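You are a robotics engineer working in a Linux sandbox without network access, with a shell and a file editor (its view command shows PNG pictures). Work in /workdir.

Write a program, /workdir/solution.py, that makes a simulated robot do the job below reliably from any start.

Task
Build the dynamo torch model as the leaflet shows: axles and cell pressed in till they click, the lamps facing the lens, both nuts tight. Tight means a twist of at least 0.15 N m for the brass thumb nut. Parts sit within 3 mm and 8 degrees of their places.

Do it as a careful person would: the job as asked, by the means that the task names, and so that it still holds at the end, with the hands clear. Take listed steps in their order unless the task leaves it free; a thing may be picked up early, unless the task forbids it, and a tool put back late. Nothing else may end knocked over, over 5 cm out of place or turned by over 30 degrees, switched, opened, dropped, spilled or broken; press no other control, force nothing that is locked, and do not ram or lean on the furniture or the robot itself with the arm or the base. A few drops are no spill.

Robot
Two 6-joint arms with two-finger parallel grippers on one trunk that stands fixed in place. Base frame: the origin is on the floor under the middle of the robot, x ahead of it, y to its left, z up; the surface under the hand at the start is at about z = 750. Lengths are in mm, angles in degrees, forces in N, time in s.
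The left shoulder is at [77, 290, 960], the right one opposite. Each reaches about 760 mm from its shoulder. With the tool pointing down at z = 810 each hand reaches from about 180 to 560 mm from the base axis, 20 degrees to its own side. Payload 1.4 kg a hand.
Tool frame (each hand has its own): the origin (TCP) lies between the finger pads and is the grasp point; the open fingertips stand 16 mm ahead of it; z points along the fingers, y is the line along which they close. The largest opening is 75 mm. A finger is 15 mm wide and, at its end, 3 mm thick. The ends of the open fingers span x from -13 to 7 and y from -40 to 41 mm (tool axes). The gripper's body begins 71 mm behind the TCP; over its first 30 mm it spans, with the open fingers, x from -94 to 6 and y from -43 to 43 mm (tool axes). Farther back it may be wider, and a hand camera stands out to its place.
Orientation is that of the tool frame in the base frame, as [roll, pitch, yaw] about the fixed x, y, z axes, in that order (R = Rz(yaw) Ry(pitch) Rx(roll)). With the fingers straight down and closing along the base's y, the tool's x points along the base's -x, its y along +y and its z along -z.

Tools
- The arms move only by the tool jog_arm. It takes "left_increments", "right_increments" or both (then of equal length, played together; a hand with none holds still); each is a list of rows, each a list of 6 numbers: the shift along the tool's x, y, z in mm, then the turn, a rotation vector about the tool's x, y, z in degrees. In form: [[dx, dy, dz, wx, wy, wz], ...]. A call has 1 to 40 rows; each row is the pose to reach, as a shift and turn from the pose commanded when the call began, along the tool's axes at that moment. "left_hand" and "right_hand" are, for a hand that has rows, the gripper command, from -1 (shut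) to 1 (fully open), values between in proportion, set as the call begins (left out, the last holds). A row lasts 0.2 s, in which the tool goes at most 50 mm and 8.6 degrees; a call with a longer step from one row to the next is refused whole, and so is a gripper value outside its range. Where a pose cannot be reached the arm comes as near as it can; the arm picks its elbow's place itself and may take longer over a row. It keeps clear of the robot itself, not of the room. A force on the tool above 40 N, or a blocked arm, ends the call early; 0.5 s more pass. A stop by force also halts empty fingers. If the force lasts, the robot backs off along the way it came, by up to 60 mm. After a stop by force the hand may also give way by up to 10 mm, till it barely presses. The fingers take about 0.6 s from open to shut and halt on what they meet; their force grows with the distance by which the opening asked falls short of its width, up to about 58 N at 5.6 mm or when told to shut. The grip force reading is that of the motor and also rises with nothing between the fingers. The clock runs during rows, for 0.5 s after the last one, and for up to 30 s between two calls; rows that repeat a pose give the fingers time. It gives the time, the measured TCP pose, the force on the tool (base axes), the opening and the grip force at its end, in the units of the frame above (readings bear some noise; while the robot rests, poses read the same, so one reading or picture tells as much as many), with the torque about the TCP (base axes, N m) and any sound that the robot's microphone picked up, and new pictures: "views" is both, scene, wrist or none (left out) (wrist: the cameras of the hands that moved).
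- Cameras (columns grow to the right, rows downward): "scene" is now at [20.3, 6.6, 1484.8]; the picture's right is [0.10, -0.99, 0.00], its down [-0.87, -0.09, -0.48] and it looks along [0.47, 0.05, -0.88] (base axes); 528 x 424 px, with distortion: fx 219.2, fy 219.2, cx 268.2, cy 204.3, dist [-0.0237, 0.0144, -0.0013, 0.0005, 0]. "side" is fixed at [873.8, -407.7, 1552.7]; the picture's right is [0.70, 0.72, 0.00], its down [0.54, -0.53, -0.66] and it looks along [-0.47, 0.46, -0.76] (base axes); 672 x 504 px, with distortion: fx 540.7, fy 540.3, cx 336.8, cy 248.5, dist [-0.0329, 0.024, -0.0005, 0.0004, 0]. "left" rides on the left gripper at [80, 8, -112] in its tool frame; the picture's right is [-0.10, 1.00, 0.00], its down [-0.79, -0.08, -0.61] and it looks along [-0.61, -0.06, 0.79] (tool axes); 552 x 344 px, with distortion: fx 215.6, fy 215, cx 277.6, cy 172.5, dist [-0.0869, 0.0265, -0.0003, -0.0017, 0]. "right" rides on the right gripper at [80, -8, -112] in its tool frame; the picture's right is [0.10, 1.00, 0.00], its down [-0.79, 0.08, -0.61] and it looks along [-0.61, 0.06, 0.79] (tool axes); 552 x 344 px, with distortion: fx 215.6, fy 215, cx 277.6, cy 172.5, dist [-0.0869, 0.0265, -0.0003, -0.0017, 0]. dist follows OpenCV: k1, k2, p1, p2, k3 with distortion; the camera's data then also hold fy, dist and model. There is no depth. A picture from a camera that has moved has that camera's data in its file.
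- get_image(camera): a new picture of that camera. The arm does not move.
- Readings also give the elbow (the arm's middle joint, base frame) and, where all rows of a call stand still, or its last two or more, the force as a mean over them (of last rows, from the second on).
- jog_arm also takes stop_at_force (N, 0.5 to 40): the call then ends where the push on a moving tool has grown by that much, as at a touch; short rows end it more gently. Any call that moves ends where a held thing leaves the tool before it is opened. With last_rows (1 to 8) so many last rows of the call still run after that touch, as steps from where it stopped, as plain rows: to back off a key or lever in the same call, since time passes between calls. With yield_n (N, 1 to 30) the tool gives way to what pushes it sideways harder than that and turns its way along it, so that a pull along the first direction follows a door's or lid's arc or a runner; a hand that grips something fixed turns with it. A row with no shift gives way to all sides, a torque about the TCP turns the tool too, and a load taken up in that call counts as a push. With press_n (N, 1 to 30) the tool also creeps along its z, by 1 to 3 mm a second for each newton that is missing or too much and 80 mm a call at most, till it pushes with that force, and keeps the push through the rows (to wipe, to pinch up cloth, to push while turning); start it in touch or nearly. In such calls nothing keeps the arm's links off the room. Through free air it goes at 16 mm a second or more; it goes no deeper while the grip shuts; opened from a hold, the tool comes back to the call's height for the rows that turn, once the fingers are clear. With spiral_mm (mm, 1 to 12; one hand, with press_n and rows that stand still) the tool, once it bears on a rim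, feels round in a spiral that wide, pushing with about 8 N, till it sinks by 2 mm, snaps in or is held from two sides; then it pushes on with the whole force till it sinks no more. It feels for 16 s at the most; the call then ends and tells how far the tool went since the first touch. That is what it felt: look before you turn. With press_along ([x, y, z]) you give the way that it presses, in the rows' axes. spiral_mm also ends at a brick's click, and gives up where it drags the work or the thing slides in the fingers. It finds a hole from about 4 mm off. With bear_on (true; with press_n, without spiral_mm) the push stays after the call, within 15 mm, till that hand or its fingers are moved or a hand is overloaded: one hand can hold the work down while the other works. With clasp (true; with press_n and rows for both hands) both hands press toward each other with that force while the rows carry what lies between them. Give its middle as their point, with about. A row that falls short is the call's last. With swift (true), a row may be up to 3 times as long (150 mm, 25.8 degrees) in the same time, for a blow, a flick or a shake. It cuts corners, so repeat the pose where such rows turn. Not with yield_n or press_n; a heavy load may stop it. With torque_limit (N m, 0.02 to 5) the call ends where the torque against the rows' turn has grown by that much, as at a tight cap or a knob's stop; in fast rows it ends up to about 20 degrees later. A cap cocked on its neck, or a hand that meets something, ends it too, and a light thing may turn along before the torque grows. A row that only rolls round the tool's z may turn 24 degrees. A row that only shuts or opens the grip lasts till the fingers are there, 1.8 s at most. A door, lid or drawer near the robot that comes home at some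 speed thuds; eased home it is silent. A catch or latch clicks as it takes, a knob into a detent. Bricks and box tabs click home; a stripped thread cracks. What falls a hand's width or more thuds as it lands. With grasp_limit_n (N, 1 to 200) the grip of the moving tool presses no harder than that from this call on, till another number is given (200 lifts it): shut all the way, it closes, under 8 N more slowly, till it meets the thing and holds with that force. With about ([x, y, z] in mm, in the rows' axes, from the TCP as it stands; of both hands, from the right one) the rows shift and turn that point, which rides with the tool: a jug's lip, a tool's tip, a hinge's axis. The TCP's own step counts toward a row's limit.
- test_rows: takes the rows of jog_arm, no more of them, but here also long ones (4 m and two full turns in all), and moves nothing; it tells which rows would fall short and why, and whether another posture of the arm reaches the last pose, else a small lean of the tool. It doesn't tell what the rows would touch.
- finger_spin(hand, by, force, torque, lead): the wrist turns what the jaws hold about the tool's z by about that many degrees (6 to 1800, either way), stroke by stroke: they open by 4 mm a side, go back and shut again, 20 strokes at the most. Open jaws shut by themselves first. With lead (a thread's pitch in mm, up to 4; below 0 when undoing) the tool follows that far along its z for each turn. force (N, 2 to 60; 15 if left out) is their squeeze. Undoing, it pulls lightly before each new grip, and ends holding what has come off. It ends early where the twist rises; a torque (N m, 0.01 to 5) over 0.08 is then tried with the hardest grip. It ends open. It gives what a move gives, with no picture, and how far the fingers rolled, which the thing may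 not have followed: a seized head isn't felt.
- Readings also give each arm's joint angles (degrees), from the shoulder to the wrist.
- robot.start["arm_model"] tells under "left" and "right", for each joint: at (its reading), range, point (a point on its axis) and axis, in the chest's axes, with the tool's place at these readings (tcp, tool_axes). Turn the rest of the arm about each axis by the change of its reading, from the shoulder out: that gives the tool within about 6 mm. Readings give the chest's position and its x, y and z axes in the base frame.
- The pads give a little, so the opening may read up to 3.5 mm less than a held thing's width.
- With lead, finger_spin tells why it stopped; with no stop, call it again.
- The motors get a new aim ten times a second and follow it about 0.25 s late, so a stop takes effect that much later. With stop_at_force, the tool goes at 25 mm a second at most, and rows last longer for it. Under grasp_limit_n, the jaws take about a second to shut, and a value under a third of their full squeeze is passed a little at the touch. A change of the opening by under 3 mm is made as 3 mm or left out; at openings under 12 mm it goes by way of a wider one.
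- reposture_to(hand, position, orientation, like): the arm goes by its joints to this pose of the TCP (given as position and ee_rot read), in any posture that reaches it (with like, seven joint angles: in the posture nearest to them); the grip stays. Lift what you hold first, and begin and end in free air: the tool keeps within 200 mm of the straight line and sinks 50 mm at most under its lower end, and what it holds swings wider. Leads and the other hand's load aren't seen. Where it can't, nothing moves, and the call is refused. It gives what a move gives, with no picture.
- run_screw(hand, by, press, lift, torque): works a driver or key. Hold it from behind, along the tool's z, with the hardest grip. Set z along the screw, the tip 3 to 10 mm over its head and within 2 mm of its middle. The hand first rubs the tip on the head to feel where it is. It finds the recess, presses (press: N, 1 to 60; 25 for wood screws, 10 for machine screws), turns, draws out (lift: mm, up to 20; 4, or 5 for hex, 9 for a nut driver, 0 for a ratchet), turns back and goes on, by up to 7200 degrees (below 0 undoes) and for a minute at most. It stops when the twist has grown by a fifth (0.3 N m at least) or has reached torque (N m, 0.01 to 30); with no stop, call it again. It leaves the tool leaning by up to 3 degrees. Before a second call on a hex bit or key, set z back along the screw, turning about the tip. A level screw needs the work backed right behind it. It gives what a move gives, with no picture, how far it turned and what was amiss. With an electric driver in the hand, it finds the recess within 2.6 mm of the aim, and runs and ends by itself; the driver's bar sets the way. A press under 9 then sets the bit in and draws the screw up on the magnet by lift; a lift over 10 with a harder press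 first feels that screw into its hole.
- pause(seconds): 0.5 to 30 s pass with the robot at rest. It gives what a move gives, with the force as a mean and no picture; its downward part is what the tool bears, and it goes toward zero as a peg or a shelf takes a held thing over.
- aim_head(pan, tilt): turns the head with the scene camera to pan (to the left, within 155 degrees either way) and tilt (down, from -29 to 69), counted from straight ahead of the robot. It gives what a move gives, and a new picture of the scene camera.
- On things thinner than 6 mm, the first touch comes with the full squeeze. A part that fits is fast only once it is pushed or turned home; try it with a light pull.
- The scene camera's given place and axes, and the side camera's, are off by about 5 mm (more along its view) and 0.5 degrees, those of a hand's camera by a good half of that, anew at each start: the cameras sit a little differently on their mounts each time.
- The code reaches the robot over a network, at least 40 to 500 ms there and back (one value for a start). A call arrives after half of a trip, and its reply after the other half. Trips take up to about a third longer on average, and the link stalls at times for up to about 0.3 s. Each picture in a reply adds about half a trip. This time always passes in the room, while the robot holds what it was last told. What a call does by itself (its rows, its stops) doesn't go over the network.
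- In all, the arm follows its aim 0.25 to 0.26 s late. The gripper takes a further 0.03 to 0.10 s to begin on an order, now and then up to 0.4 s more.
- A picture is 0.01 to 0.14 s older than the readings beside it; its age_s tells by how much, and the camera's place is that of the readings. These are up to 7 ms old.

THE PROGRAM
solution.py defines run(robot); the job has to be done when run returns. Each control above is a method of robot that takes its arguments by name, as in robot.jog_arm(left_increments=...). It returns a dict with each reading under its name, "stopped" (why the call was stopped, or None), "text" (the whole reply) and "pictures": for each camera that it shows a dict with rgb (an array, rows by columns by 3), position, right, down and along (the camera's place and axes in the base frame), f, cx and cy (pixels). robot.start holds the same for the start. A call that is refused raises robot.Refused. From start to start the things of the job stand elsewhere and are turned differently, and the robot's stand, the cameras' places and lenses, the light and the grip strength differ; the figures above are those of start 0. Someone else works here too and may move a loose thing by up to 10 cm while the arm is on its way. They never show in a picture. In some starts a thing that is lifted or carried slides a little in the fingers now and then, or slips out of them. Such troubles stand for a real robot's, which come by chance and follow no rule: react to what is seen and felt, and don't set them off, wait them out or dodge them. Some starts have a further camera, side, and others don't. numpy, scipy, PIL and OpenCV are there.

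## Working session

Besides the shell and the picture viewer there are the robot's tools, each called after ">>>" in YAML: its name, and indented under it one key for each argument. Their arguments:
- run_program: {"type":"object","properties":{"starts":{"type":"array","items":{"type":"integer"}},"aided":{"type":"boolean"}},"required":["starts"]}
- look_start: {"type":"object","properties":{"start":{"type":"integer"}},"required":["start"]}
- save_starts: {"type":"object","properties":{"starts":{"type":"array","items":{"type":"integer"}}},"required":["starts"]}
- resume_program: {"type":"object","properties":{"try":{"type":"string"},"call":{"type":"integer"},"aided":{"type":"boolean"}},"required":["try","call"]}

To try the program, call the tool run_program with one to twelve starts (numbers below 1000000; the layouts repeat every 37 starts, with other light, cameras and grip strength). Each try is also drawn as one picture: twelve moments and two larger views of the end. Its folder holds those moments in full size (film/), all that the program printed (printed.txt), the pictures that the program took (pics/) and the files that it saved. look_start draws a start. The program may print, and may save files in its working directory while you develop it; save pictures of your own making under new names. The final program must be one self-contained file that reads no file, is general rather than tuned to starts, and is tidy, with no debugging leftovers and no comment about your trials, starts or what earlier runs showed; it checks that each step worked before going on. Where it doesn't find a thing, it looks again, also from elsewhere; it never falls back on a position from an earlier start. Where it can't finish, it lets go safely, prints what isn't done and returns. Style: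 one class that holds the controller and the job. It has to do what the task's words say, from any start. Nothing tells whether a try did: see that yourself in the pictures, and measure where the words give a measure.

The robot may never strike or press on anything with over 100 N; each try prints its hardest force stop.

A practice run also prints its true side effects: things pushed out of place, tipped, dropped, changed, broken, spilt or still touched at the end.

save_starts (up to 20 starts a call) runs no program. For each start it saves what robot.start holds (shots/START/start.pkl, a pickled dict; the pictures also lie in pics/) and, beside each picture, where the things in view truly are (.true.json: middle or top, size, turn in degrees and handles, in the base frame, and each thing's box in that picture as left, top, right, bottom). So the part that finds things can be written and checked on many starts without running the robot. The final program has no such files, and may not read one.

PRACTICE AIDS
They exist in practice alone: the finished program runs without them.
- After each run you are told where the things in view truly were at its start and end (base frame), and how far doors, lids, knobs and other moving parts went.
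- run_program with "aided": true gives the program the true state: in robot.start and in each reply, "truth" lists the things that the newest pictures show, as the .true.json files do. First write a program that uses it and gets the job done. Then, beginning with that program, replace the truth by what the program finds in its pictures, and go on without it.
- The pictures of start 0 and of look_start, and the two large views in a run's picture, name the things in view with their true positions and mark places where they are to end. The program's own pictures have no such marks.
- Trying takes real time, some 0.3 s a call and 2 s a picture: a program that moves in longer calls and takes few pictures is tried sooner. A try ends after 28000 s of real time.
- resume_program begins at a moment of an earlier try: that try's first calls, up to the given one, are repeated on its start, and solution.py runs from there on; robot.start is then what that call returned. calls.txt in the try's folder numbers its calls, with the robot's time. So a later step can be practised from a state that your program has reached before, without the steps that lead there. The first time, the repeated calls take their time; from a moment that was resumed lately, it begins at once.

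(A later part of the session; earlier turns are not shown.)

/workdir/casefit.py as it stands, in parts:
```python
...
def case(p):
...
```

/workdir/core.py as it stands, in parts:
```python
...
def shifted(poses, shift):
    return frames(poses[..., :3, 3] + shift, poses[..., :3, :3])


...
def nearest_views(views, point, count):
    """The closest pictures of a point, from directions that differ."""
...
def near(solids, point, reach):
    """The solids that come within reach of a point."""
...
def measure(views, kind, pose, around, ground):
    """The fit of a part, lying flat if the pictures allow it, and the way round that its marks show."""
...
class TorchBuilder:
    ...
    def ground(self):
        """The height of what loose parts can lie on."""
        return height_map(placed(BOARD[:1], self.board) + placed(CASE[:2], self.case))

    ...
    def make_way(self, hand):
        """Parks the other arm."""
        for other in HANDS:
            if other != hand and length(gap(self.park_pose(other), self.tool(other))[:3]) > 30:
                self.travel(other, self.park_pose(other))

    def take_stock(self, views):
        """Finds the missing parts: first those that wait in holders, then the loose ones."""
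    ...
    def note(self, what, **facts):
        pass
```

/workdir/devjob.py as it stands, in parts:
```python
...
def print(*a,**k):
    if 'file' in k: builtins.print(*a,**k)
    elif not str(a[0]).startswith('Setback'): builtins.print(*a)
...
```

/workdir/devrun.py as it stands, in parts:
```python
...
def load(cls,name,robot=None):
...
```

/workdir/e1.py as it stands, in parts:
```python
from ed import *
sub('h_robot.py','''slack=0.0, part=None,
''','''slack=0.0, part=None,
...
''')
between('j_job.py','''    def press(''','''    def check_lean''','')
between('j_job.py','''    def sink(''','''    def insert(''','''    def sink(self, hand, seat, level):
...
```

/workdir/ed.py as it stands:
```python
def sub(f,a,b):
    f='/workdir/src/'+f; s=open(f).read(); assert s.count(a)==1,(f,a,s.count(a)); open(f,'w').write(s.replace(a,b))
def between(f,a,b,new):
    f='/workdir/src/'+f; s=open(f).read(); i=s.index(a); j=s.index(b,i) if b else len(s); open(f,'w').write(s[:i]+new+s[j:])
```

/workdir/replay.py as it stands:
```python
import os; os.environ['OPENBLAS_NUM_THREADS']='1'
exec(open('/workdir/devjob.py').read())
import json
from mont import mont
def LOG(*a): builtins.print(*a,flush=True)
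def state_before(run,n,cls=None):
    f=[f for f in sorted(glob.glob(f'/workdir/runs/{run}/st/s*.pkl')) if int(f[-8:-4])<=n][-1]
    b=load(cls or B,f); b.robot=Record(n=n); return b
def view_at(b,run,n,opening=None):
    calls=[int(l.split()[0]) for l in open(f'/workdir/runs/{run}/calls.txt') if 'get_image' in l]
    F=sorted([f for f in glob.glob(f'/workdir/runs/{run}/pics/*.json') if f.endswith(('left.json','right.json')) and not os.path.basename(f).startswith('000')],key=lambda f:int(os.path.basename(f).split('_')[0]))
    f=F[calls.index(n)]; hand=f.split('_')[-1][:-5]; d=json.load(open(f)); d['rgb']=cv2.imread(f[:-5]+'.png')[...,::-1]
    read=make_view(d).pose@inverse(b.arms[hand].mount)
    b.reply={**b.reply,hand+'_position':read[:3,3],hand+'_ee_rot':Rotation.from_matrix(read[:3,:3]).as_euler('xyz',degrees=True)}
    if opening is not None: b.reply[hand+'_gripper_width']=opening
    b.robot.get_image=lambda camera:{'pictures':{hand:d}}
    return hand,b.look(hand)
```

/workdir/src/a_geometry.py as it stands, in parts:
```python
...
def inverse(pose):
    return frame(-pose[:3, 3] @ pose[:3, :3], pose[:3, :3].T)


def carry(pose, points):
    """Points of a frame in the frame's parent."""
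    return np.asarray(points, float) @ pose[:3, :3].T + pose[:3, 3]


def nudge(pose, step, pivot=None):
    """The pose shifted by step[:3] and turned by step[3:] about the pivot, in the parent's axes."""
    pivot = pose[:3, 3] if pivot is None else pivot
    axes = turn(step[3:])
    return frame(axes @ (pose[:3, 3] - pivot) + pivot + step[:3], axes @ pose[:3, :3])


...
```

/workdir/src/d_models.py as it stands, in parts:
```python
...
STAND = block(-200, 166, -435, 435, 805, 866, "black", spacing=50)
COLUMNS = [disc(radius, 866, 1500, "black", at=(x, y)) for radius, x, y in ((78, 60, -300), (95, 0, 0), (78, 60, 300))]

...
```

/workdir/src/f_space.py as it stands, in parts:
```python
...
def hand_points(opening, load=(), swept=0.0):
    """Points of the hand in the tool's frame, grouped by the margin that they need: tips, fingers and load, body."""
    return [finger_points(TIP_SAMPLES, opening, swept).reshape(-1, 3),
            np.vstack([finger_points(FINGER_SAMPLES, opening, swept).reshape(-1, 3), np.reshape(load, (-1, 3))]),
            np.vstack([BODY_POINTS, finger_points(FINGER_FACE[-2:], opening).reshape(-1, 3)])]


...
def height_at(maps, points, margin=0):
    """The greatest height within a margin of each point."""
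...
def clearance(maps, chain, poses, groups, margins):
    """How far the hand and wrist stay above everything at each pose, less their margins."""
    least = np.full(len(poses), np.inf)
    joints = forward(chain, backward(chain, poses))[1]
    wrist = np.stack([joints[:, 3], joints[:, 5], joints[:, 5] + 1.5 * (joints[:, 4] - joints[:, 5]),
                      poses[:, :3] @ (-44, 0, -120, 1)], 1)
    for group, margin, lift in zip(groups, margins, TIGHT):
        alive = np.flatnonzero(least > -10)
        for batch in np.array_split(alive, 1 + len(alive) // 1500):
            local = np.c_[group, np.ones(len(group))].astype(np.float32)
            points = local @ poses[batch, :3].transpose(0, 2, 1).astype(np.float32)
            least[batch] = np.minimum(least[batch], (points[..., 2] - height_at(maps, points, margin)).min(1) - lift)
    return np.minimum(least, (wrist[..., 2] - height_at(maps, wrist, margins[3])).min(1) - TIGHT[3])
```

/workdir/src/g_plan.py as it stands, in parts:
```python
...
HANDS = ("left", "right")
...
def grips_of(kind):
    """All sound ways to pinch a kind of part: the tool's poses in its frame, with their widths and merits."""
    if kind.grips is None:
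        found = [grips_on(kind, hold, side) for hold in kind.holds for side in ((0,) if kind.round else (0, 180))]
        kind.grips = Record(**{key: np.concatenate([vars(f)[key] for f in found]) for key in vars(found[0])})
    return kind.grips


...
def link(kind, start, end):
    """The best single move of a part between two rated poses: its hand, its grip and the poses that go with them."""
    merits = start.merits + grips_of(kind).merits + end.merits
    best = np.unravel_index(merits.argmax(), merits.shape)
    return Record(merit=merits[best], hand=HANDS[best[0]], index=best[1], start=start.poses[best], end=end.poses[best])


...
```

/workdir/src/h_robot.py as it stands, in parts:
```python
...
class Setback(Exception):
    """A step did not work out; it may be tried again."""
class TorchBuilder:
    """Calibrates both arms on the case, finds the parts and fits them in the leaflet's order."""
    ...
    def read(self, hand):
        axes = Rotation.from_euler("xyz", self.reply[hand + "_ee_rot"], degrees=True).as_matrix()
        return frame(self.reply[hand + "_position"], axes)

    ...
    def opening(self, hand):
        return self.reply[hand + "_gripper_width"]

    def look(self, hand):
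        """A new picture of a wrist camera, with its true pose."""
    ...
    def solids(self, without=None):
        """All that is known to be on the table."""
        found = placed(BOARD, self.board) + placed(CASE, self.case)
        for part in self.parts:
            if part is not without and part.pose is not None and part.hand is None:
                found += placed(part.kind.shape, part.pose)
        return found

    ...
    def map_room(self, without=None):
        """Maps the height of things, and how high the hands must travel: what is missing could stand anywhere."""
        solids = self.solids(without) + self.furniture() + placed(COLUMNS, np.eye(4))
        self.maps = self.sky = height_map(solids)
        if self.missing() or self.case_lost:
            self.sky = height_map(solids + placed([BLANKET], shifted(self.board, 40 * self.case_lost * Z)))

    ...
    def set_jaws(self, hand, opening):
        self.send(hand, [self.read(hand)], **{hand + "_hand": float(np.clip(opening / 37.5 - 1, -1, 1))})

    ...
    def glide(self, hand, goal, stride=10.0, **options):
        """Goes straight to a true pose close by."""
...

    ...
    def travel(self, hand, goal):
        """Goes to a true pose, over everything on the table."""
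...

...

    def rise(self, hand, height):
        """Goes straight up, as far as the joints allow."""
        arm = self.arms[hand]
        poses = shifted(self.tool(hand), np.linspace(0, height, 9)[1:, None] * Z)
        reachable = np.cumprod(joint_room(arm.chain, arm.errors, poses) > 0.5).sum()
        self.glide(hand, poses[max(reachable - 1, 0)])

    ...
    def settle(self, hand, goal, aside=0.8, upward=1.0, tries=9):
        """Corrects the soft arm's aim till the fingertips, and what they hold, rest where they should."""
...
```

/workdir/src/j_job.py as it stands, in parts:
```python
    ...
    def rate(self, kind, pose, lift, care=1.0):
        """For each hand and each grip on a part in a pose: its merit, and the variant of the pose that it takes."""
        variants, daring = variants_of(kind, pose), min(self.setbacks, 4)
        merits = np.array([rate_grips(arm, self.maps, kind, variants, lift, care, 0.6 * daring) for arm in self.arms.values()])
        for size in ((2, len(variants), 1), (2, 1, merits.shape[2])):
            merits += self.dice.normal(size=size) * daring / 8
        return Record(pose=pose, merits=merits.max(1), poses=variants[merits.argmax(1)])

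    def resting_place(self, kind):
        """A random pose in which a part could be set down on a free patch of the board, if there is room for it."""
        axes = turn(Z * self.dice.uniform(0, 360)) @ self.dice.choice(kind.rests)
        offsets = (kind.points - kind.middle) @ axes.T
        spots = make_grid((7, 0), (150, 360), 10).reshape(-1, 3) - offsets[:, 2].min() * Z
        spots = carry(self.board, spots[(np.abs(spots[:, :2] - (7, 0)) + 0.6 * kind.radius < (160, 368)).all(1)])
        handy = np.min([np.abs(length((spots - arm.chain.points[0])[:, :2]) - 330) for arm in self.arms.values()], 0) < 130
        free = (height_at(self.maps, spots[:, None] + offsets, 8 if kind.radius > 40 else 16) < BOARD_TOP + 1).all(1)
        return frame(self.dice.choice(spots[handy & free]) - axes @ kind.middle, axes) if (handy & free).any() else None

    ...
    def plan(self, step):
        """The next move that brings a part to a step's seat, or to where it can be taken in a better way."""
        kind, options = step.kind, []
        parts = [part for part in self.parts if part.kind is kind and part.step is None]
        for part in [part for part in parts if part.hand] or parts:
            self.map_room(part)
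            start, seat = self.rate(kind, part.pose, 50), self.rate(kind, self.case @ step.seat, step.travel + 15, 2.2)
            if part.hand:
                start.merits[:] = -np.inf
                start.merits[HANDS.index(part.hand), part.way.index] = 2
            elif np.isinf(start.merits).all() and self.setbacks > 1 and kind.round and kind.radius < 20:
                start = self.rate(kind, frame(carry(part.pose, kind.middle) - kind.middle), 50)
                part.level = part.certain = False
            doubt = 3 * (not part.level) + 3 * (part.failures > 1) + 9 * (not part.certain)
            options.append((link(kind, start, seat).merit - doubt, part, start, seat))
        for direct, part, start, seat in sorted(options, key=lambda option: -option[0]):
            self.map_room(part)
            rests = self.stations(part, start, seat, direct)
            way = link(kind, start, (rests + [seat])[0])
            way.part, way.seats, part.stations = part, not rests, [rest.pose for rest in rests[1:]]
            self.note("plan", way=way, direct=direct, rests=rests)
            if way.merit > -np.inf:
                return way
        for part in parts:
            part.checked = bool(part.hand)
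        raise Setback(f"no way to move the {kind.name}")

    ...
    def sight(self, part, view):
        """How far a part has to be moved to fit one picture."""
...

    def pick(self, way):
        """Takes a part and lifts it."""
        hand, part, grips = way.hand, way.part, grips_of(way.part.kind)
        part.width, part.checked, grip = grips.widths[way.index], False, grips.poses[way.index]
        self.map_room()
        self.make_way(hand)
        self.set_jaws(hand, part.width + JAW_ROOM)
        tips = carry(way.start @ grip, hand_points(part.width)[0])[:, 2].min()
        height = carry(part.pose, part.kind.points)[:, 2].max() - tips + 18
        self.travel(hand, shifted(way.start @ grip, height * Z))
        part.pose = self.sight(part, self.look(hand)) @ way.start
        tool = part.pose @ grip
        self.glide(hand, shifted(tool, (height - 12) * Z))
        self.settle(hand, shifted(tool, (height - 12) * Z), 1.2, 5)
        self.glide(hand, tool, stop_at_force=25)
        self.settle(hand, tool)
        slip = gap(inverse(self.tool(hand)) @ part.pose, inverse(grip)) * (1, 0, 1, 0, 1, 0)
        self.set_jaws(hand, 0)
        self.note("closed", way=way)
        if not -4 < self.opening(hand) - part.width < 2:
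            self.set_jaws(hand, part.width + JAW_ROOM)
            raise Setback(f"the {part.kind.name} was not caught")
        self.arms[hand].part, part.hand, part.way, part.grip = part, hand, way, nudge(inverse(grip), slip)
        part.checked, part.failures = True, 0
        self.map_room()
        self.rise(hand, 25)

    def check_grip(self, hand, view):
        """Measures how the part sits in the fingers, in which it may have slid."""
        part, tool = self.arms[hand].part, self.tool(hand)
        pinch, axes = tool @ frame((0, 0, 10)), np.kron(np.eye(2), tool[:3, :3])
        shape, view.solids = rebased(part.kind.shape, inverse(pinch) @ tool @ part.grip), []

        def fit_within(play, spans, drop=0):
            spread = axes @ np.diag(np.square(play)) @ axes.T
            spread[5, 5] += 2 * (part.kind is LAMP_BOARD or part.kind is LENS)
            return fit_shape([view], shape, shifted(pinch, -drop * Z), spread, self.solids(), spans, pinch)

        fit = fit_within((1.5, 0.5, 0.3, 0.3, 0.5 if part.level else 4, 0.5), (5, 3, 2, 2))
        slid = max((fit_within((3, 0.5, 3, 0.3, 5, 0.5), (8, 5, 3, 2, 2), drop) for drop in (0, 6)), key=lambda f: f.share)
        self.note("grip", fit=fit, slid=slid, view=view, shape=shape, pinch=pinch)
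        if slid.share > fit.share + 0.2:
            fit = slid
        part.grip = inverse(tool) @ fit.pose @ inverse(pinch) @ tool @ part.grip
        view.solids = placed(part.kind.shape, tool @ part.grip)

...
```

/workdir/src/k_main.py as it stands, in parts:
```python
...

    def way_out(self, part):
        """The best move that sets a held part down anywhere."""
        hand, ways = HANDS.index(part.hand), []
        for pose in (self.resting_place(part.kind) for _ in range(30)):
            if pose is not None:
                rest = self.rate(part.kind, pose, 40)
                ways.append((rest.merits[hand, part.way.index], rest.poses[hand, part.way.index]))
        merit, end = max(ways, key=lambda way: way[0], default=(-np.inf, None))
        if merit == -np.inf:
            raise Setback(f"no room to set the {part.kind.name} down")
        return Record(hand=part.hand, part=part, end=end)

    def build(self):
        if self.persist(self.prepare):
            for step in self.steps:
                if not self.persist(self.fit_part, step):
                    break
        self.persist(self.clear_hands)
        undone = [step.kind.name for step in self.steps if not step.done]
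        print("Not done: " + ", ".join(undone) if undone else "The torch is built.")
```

View /workdir/v/m.png

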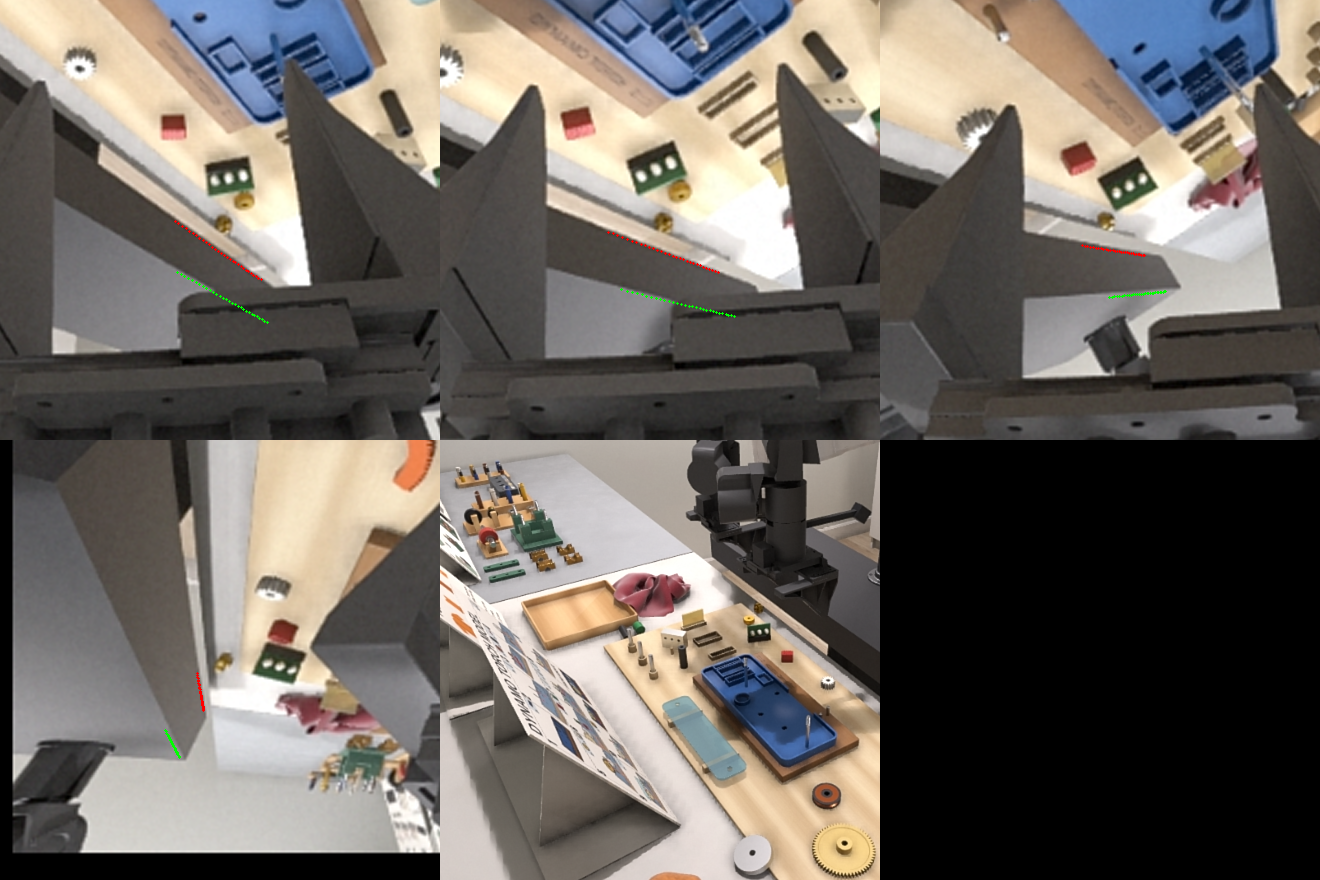

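```bash
cd /workdir && python - <<'EOF'
from ed import *
sub('f_space.py','''            least[batch] = np.minimum(least[batch], (points[..., 2] - height_at(maps, points, margin)).min(1) - lift)''','''            heights = height_at(maps, points, margin)
            beneath = (heights > STAND.high[2] - 8) & (points[..., 2] < STAND.low[2] - 15)
            heights[beneath] = height_at(maps, points[beneath] + OVERHANG * X, margin)
            least[batch] = np.minimum(least[batch], (points[..., 2] - heights).min(1) - lift)''')
sub('d_models.py','''COLUMNS =''','''OVERHANG = 12.0
COLUMNS =''')
between('j_job.py','    def pick(','    def check_grip(','''    def pick(self, way):
        """Takes a part and lifts it; by the robot's stand, which overhangs the table, the hand moves at a slant."""
        hand, part, grips = way.hand, way.part, grips_of(way.part.kind)
        part.width, part.checked, grip = grips.widths[way.index], False, grips.poses[way.index]
        self.map_room()
        self.make_way(hand)
        self.set_jaws(hand, part.width + JAW_ROOM)
        tips, points = carry(way.start @ grip, hand_points(part.width)[0]), carry(part.pose, part.kind.points)
        height = points[:, 2].max() - tips[:, 2].min() + 18
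        up = Z + 0.7 * X * (height_at(self.maps, np.vstack([tips, points]), 6).max() > STAND.high[2] - 8)
        self.travel(hand, shifted(way.start @ grip, height * up))
        part.pose = self.sight(part, self.look(hand)) @ way.start
        tool = part.pose @ grip
        self.glide(hand, shifted(tool, (height - 12) * up))
        self.settle(hand, shifted(tool, (height - 12) * up), 1.2, 5)
        self.glide(hand, tool, stop_at_force=25)
        self.settle(hand, tool)
        slip = gap(inverse(self.tool(hand)) @ part.pose, inverse(grip)) * (1, 0, 1, 0, 1, 0)
        self.set_jaws(hand, 0)
        self.note("closed", way=way)
        if not -4 < self.opening(hand) - part.width < 2:
            self.set_jaws(hand, part.width + JAW_ROOM)
            self.rise(hand, 25, up)
            raise Setback(f"the {part.kind.name} was not caught")
        self.arms[hand].part, part.hand, part.way, part.grip = part, hand, way, nudge(inverse(grip), slip)
        part.checked, part.failures = True, 0
        self.map_room()
        self.rise(hand, 25, up)

''')
sub('h_robot.py','''    def rise(self, hand, height):
        """Goes straight up, as far as the joints allow."""
        arm = self.arms[hand]
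        poses = shifted(self.tool(hand), np.linspace(0, height, 9)[1:, None] * Z)''','''    def rise(self, hand, height, up=Z):
        """Goes straight up, as far as the joints allow."""
        arm = self.arms[hand]
        poses = shifted(self.tool(hand), np.linspace(0, height, 9)[1:, None] * up)''')
EOF
python t62.py 29 1
```

```text
016_start29 missing []:  | black pinion l1.6(45>45) | lever l5.5(0>0) l5.1(8>8) | flywheel l2.3(20>38) l5.3(0>0) | cell r5.5(0>0) l6.0(0>0) l2.8(38>52) l5.8(0>0) | lamp board l5.3(15>15) l6.4(0>0) | sleeve r5.3(2>0) r2.4(30>60) l6.5(0>0) | nut l5.6(8>8) l5.7(0>0) | nut X X r5.9(23>23) l6.6(0>0) 39s
016_start1 missing []:  | black pinion l6.2(0>0) l2.9(37>53) l6.5(0>0) | flywheel l5.0(1>0) l5.3(0>0) | cell r5.6(7>7) l2.2(45>45) l5.8(0>0) | reflector r6.4(0>0) l6.4(0>0) l3.5(38>52) l6.4(0>0) | nut r5.4(1>23) l5.7(0>0) | nut r4.7(8>30) l5.7(0>0) 24s
```

```bash
cd /workdir && python - <<'EOF'
from ed import *
sub('j_job.py','return Record(pose=pose, merits=merits.max(1), poses=variants[merits.argmax(1)])','return Record(pose=pose, merits=merits.max(1), variants=variants, choices=merits.argmax(1))')
sub('g_plan.py','''    return Record(merit=merits[best], hand=HANDS[best[0]], index=best[1], start=start.poses[best], end=end.poses[best])''','''    return Record(merit=merits[best], hand=HANDS[best[0]], index=best[1], start=start.variants[start.choices[best]],
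                  end=end.variants[end.choices[best]])''')
between('k_main.py','    def way_out(','    def build(','''    def way_out(self, part):
        """The best move that sets a held part down anywhere."""
        poses, start = [self.resting_place(part.kind) for _ in range(40)], self.held(part)
        ways = [link(part.kind, start, self.rate(part.kind, pose, 40)) for pose in poses if pose is not None]
        way = max(ways, key=lambda way: way.merit, default=None)
        if way is None or way.merit == -np.inf:
            raise Setback(f"no room to set the {part.kind.name} down")
        way.part = part
        return way

''')
sub('j_job.py','''    def resting_place(''','''    def held(self, part):
        """The rating of a part that is in a hand: only that grip will do."""
        start = self.rate(part.kind, part.pose, 50)
        start.merits[:] = -np.inf
        start.merits[HANDS.index(part.hand), part.way.index] = 2
        return start

    def resting_place(''')
sub('j_job.py','''            start, seat = self.rate(kind, part.pose, 50), self.rate(kind, self.case @ step.seat, step.travel + 15, 2.2)
            if part.hand:
                start.merits[:] = -np.inf
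                start.merits[HANDS.index(part.hand), part.way.index] = 2
            elif np.isinf''','''            start = self.held(part) if part.hand else self.rate(kind, part.pose, 50)
            seat = self.rate(kind, self.case @ step.seat, step.travel + 15, 2.2)
            if np.isinf''')
EOF
python - <<'EOF'
import resource
R=lambda w:print(w,resource.getrusage(0).ru_maxrss//1024,flush=True)
exec(open('/workdir/replay.py').read()); print=builtins.print; R('import')
b=load(B,'/workdir/runs/016_start0/state.pkl'); R('load')
import t40
b.inspect=lambda kind,pose,part=None:measure(nearest_views(b.views,carry(pose,kind.middle),3),kind,pose,near(b.solids(part),carry(pose,kind.middle),120),b.ground()); b.note=lambda *a,**k:0
TorchBuilder.take_stock(b,b.views); R('stock')
for k in SEARCH_ORDER: g=grips_of(k); R(k.name+' %d'%len(g.widths))
b.rate(COVER,b.case@b.steps[16].seat,20); R('rate cover'); b.rate(AXLE,b.case@b.steps[0].seat,20); R('rate axle')
EOF
free -m
```

```text
import 94
load 139
stock 235
cover 15710 496
lever 2392 496
yellow gear 27 496
coil 410 496
switch 5760 496
cell 636 496
lamp board 4684 496
nut 364 496
lens 14332 496
black pinion 636 496
sleeve 1298 496
white pinion 410 496
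flywheel 414 496
reflector 14400 496
axle 1522 496
rate cover 496
rate axle 496
               total        used        free      shared  buff/cache   available
Mem:            3984         385        3312          13         515        3599
Swap:              0           0           0
```

```bash
cd /workdir && ls && wc -l src/*.py && cat devjob.py && cat build.py && cat solution.py
```

```text
__pycache__
ba0.py
ba1.py
ba2.py
build.py
cal.pkl
casefit.py
core.py
crop.py
cu.py
dev.py
devjob.py
devrun.py
e1.py
ed.py
geo.py
grid.py
head30.py
kin1.py
lib.py
mean_left.pkl
mean_right.pkl
mont.py
o1.txt
o2.txt
pics
plot.py
pm.py
rect.py
replay.py
runs
shots
solution.py
src
start0
t1.py
t10.py
t11.py
t12.py
t13.py
t14.py
t15.py
t16.py
t17.py
t18.py
t19.py
t2.py
t20.py
t21.py
t22.py
t23.py
t24.py
t25.py
t26.py
t27.py
t28.py
t29.py
t3.py
t30.py
t31.py
t32.py
t33.py
t34.py
t4.py
t40.py
t41.py
t42.py
t43.py
t44.py
t45.py
t46.py
t47.py
t48.py
t49.py
t5.py
t50.py
t51.py
t52.py
t53.py
t54.py
t55.py
t56.py
t57.py
t58.py
t59.py
t6.py
t60.py
t61.py
t62.py
t63.py
t64.py
t7.py
t8.py
t9.py
tab.py
tab2.py
v
   251 src/a_geometry.py
   151 src/b_arm.py
   115 src/c_fit.py
   205 src/d_models.py
    64 src/e_find.py
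   101 src/f_space.py
   236 src/g_parts.py
   119 src/g_plan.py
   345 src/h_robot.py
   154 src/i_stock.py
   400 src/j_job.py
    77 src/k_main.py
     3 src/z_note.py
  2221 total
exec(open('/workdir/devrun.py').read())
exec(open('/workdir/dev.py').read().split('from mont import mont')[1].split('def save')[0])
import builtins
NAMES={'lever':'toothed lever','coil':'copper coil','white pinion':'short white pinion','flywheel':'model flywheel','sleeve':'spacer sleeve','switch':'red switch block','reflector':'model reflector','lens':'model lens','cover':'clear cover','axle':'steel axle'}
def print(*a,**k):
    if 'file' in k: builtins.print(*a,**k)
    elif not str(a[0]).startswith('Setback'): builtins.print(*a)
class Counting:
    def __init__(s,robot,n=0): s.r=robot; s.n=n; s.start=robot.start; s.Refused=robot.Refused; s.truth={}
    def __getattr__(s,k):
        def call(**a):
            try: out=getattr(s.r,k)(**a)
            except s.Refused as e: LOG('   #%d REFUSED'%s.n,k,str(e)[:200]); raise
            s.n+=1
            for t in out.get('truth',[]): s.truth[t['name']]=(s.n,t)
            if out.get('stopped') or 'heard' in out['text'] or 'reach' in out['text']:
                LOG('   #%d %s t%.0f'%(s.n,k,out['t']),{x:y for x,y in a.items() if 'incr' not in x and x!='press_along'},'|',' / '.join(l for l in out['text'].split('\n') if not l.startswith(('left_','right_','chest','head','t:')) and 'joints allow' not in l)[:260])
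            return out
        return call
class B(TorchBuilder):
    last_landing=None
    def shot(s,name,view,items,p,r=70):
        rr=max(8,int(r*215/length(view.pose[:3,3]-p)))
        try: im=draw(view,items,120/rr,around_pt(view,p,rr))
        except Exception: return
        cv2.putText(im,'%d %s'%(s.robot.n,name),(2,12),0,.45,(0,0,255)); os.makedirs('dbg',exist_ok=True); cv2.imwrite('dbg/%04d_%s.jpg'%(s.robot.n,name.replace(' ','_')),im)
    def save(s,**x): os.makedirs('st',exist_ok=True); dump(s,'st/s%04d.pkl'%s.robot.n,**x)
    def take_stock(s,views):
        s.save(views=[slim(Record(**{**vars(v),'solids':[]})) for v in views]); os.rename('st/s%04d.pkl'%s.robot.n,'st/v%04d.pkl'%s.robot.n)
        super().take_stock(views); LOG('#%d STOCK missing'%s.robot.n,[p.kind.name for p in s.missing()])
    def fit_part(s,step):
        s.save(); LOG('#%d t%.0f cpu%.0f STEP %d %s try %d'%(s.robot.n,s.reply['t'],time.process_time(),[x is step for x in s.steps].index(True),step.kind.name,s.setbacks))
        super().fit_part(step)
    def insert(s,way,step): s.save(); super().insert(way,step)
    def plan(s,step): s.t0=time.process_time(); return super().plan(step)
    def true_of(s,kind,p):
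        T=[t for t in s.reply.get('truth',[]) if NAMES.get(kind.name,kind.name) in t['name']]
        return [(t['centre'],t.get('tilt',0)) for t in T if length(np.array(t['centre'])-p)<60]
    def note(s,what,**f):
        f=Record(**f); n='#%d'%s.robot.n
        if what=='found': (not f.fits or f.fits[0].merit<SURE) and LOG('found',f.kind.name,[round(float(x.merit),2) for x in f.fits],f.fits and desc(f.kind,f.fits[0]))
        elif what=='holder': f.fit.merit<.7 and LOG('holder',f.kind.name,'%.2f'%f.fit.merit)
        elif what=='inspected':
            LOG('  ',n,'inspected',f.kind.name,desc(f.kind,f.fit))
            for k,v in enumerate(f.views[:3]): s.shot('insp%d '%k+f.kind.name,v,[(f.kind.shape,f.fit.pose,f.around)],carry(f.fit.pose,f.kind.middle),f.kind.radius+12)
        elif what=='plan':
            w=f.way; g=grips_of(w.part.kind); G=g.poses[w.index]
            LOG(n,'PLAN',w.part.kind.name,w.hand,'SEAT' if w.seats else 'RELAY%d (direct %.1f)'%(len(f.rests),f.direct),'merit %.1f w%.0f'%(w.merit,g.widths[w.index]),'pitch %.0f -> %.0f'%(angle_between((w.start@G)[:3,2],-Z),angle_between((w.end@G)[:3,2],-Z)),'tcp',G[:3,3].round(),'from',w.start[:3,3].round(),'to',w.end[:3,3].round(),'cpu %.1f'%(time.process_time()-s.t0))
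        elif what=='engaged': LOG('    ENGAGED',f.count,f.offset.round(1))
        elif what=='lean':
            top=carry(f.fit.pose,54*Z); T=[t for t in s.reply.get('truth',[]) if 'axle' in t['name'] and length(np.array(t['centre'][:2])-top[:2])<25]
            LOG('  ',n,'lean %.2f'%f.fit.share,(top-carry(s.case@f.axle.step.seat,54*Z))[:2],'tilt %.1f'%angle_between(f.fit.pose[:3,2],Z),[t.get('tilt',0) for t in T])
            for k,v in enumerate(f.views): s.shot('lean%d'%k,v,[(AXLE.shape,f.fit.pose,f.around)],top-15*Z,25)
        elif what=='slid': LOG('    slid',f.offset.round(1),f.force,f.strain.round(1))
        elif what=='landed': s.last_landing=(f.force[2],round(f.strain[2]))
        elif what=='peck': f.offset[2]>-2.5 and LOG('    peck aim',f.aim[[0,1,5]].round(1),'at',f.offset[[0,1,2,5]].round(1),s.last_landing)
        elif what=='sight' or what=='verify':
            m=carry(f.fit.pose,f.part.kind.middle)
            LOG('  ',n,what,'m%.2f'%f.fit.merit,gap(f.fit.pose,f.part.pose).round(1),s.true_of(f.part.kind,m)); s.shot(what+' '+f.part.kind.name,f.view,[(f.part.kind.shape,f.fit.pose,f.around)],m,f.part.kind.radius+15)
        elif what=='closed': LOG('  ',n,'closed',s.opening(f.way.hand),s.reply[f.way.hand+'_grasp_force'])
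        elif what=='grip': LOG('  ',n,'grip %.2f n%.0f'%(f.fit.share,f.fit.count),gap(inverse(f.pinch)@f.fit.pose,np.eye(4)).round(1),'slid %.2f'%f.slid.share,gap(inverse(f.pinch)@f.slid.pose,np.eye(4)).round(1) if f.slid.share>f.fit.share+.08 else ''); s.shot('grip',f.view,[(f.shape,f.fit.pose,s.solids())],f.fit.pose[:3,3],55)
        elif what=='case':
            if f.fit.share<.6 or length(f.change)>2:
                LOG('  ',n,'case %.2f'%f.fit.share,f.change.round(1)); s.shot('case',f.view,[(f.shape,f.fit.pose,[])],carry(f.fit.pose,FLOOR*Z),170)
        elif what=='pressed': LOG('  ',n,'pressed',f.miss.round(1),s.last_landing)
        elif what=='twists': LOG('  ',n,'twists',np.round(f.twists[2:],2))
        elif what=='setback': LOG(n,'SETBACK',f.trouble)
        elif what=='settle': f.count>=6 and LOG('    settle',f.count,f.miss.round(1))
def guarded(b,action):
    try: action()
    except Exception: LOG(traceback.format_exc()); builtins.print(traceback.format_exc()[-500:])
    LOG('END #%d t%.0f cpu%.0f'%(b.robot.n,b.reply['t'],time.process_time()))
def whole(robot):
    b=B(Counting(robot)); guarded(b,b.build)
def resume(robot,path):
    return load(B,'/workdir/runs/'+path,Counting(robot,int(path[-8:-4])))
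def go_on(b,last=99):
    def rest():
        for k,step in enumerate(b.steps):
            if k<=last and not step.done and not b.persist(b.fit_part,step): break
        b.save(); b.persist(b.clear_hands); builtins.print('undone',[k for k,s in enumerate(b.steps) if not s.done])
    guarded(b,rest)
import glob,os
def build():
    text=''.join(open(f).read() for f in sorted(glob.glob('/workdir/src/*.py')))
    if not os.path.exists('/workdir/core.py') or open('/workdir/core.py').read()!=text:
        tmp='/workdir/core.%d.tmp'%os.getpid(); open(tmp,'w').write(text); os.replace(tmp,'/workdir/core.py')
    return text
import os; os.environ['OPENBLAS_NUM_THREADS']='1'; exec(open('/workdir/devjob.py').read())
def run(robot): whole(robot)
```

```bash
cd /workdir; cat devrun.py; cat ed.py
```

```text
"""dev harness: runs src/*.py with logging"""
import glob,pickle,time,os,sys,traceback
import numpy as np,cv2
cv2.setNumThreads(1)
np.set_printoptions(precision=2,suppress=True,linewidth=170)
exec(open('/workdir/build.py').read()); exec(compile(build(),'/workdir/core.py','exec'))
def slim(v):
    d=dict(vars(v)); d['rgb']=np.clip(d['rgb'],0,255).astype(np.uint8); d['hidden']=None if d['hidden'] is None else np.packbits(d['hidden'],axis=1); return d
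def fat(d):
    v=Record(**d); v.gain=d.get('gain',np.ones(3,np.float32)); v.hidden=None if v.hidden is None else np.unpackbits(v.hidden,axis=1)[:,:v.rgb.shape[1]]>0; return v
KINDS={k.name:k for k in SEARCH_ORDER}
class _P(pickle.Pickler):
    def persistent_id(s,o):
        if isinstance(o,Record) and 'lookalikes' in vars(o): return o.name
class _U(pickle.Unpickler):
    def persistent_load(s,n): return KINDS[n]
def dump(b,name,**extra):
    d={k:v for k,v in vars(b).items() if k not in('robot','maps','sky','reply','log','note','send','views')}
    d['reply']={k:v for k,v in b.reply.items() if k!='pictures'}; d['fmt']=2
    d.update(extra)
    with open(name,'wb') as f: _P(f).dump(d)
def load(cls,name,robot=None):
    d=_U(open(name,'rb')).load(); b=cls.__new__(cls); vars(b).update(d); b.robot=robot
    if robot is not None: b.reply=robot.start
    if d.get('fmt')!=2:
        b.steps=[make_step(*e) for e in LEAFLET]
        base=dict(certain=True,last=None,way=None,width=0.,checked=True,level=True,failures=0)
        b.parts=[Record(**{**base,**p,'kind':KINDS[p['kind']],'step':None if p['step'] is None else b.steps[p['step']]}) for p in d['parts']]
        b.arms={h:Record(**{**a,'part':None if a['part'] is None else b.parts[a['part']]}) for h,a in d['arms'].items()}
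        b.clicked,b.case_lost,b.setbacks,b.dice=False,False,0,np.random.default_rng(0)
        for a in b.arms.values(): vars(a).setdefault('strain',np.zeros(6))
        for p in b.parts:
            if p.step is not None: p.step.part=p; p.step.done=True
    else:
        for s,e in zip(b.steps,LEAFLET):
            for k,v in vars(make_step(*e)).items():
                if k not in('part','done'): setattr(s,k,v)
    for p in b.parts: vars(p).setdefault('certain',True); vars(p).setdefault('stations',[])
    if 'views' in d: b.views=[fat(v) for v in d['views']]
    b.map_room(); return b
def LOG(*a):
    with open('log.txt','a') as f: print(*a,file=f)
def desc(k,f): return 'm%.2f %s t%.0f %s%s'%(f.merit,carry(f.pose,k.middle).round(),np.degrees(np.arccos(np.clip(f.pose[2,2],-1,1))),'flat' if getattr(f,'level',0) else '','' if not np.isfinite(getattr(f,'lead',np.inf)) else ' lead %.1f'%f.lead)
def sub(f,a,b):
    f='/workdir/src/'+f; s=open(f).read(); assert s.count(a)==1,(f,a,s.count(a)); open(f,'w').write(s.replace(a,b))
def between(f,a,b,new):
    f='/workdir/src/'+f; s=open(f).read(); i=s.index(a); j=s.index(b,i) if b else len(s); open(f,'w').write(s[:i]+new+s[j:])
```

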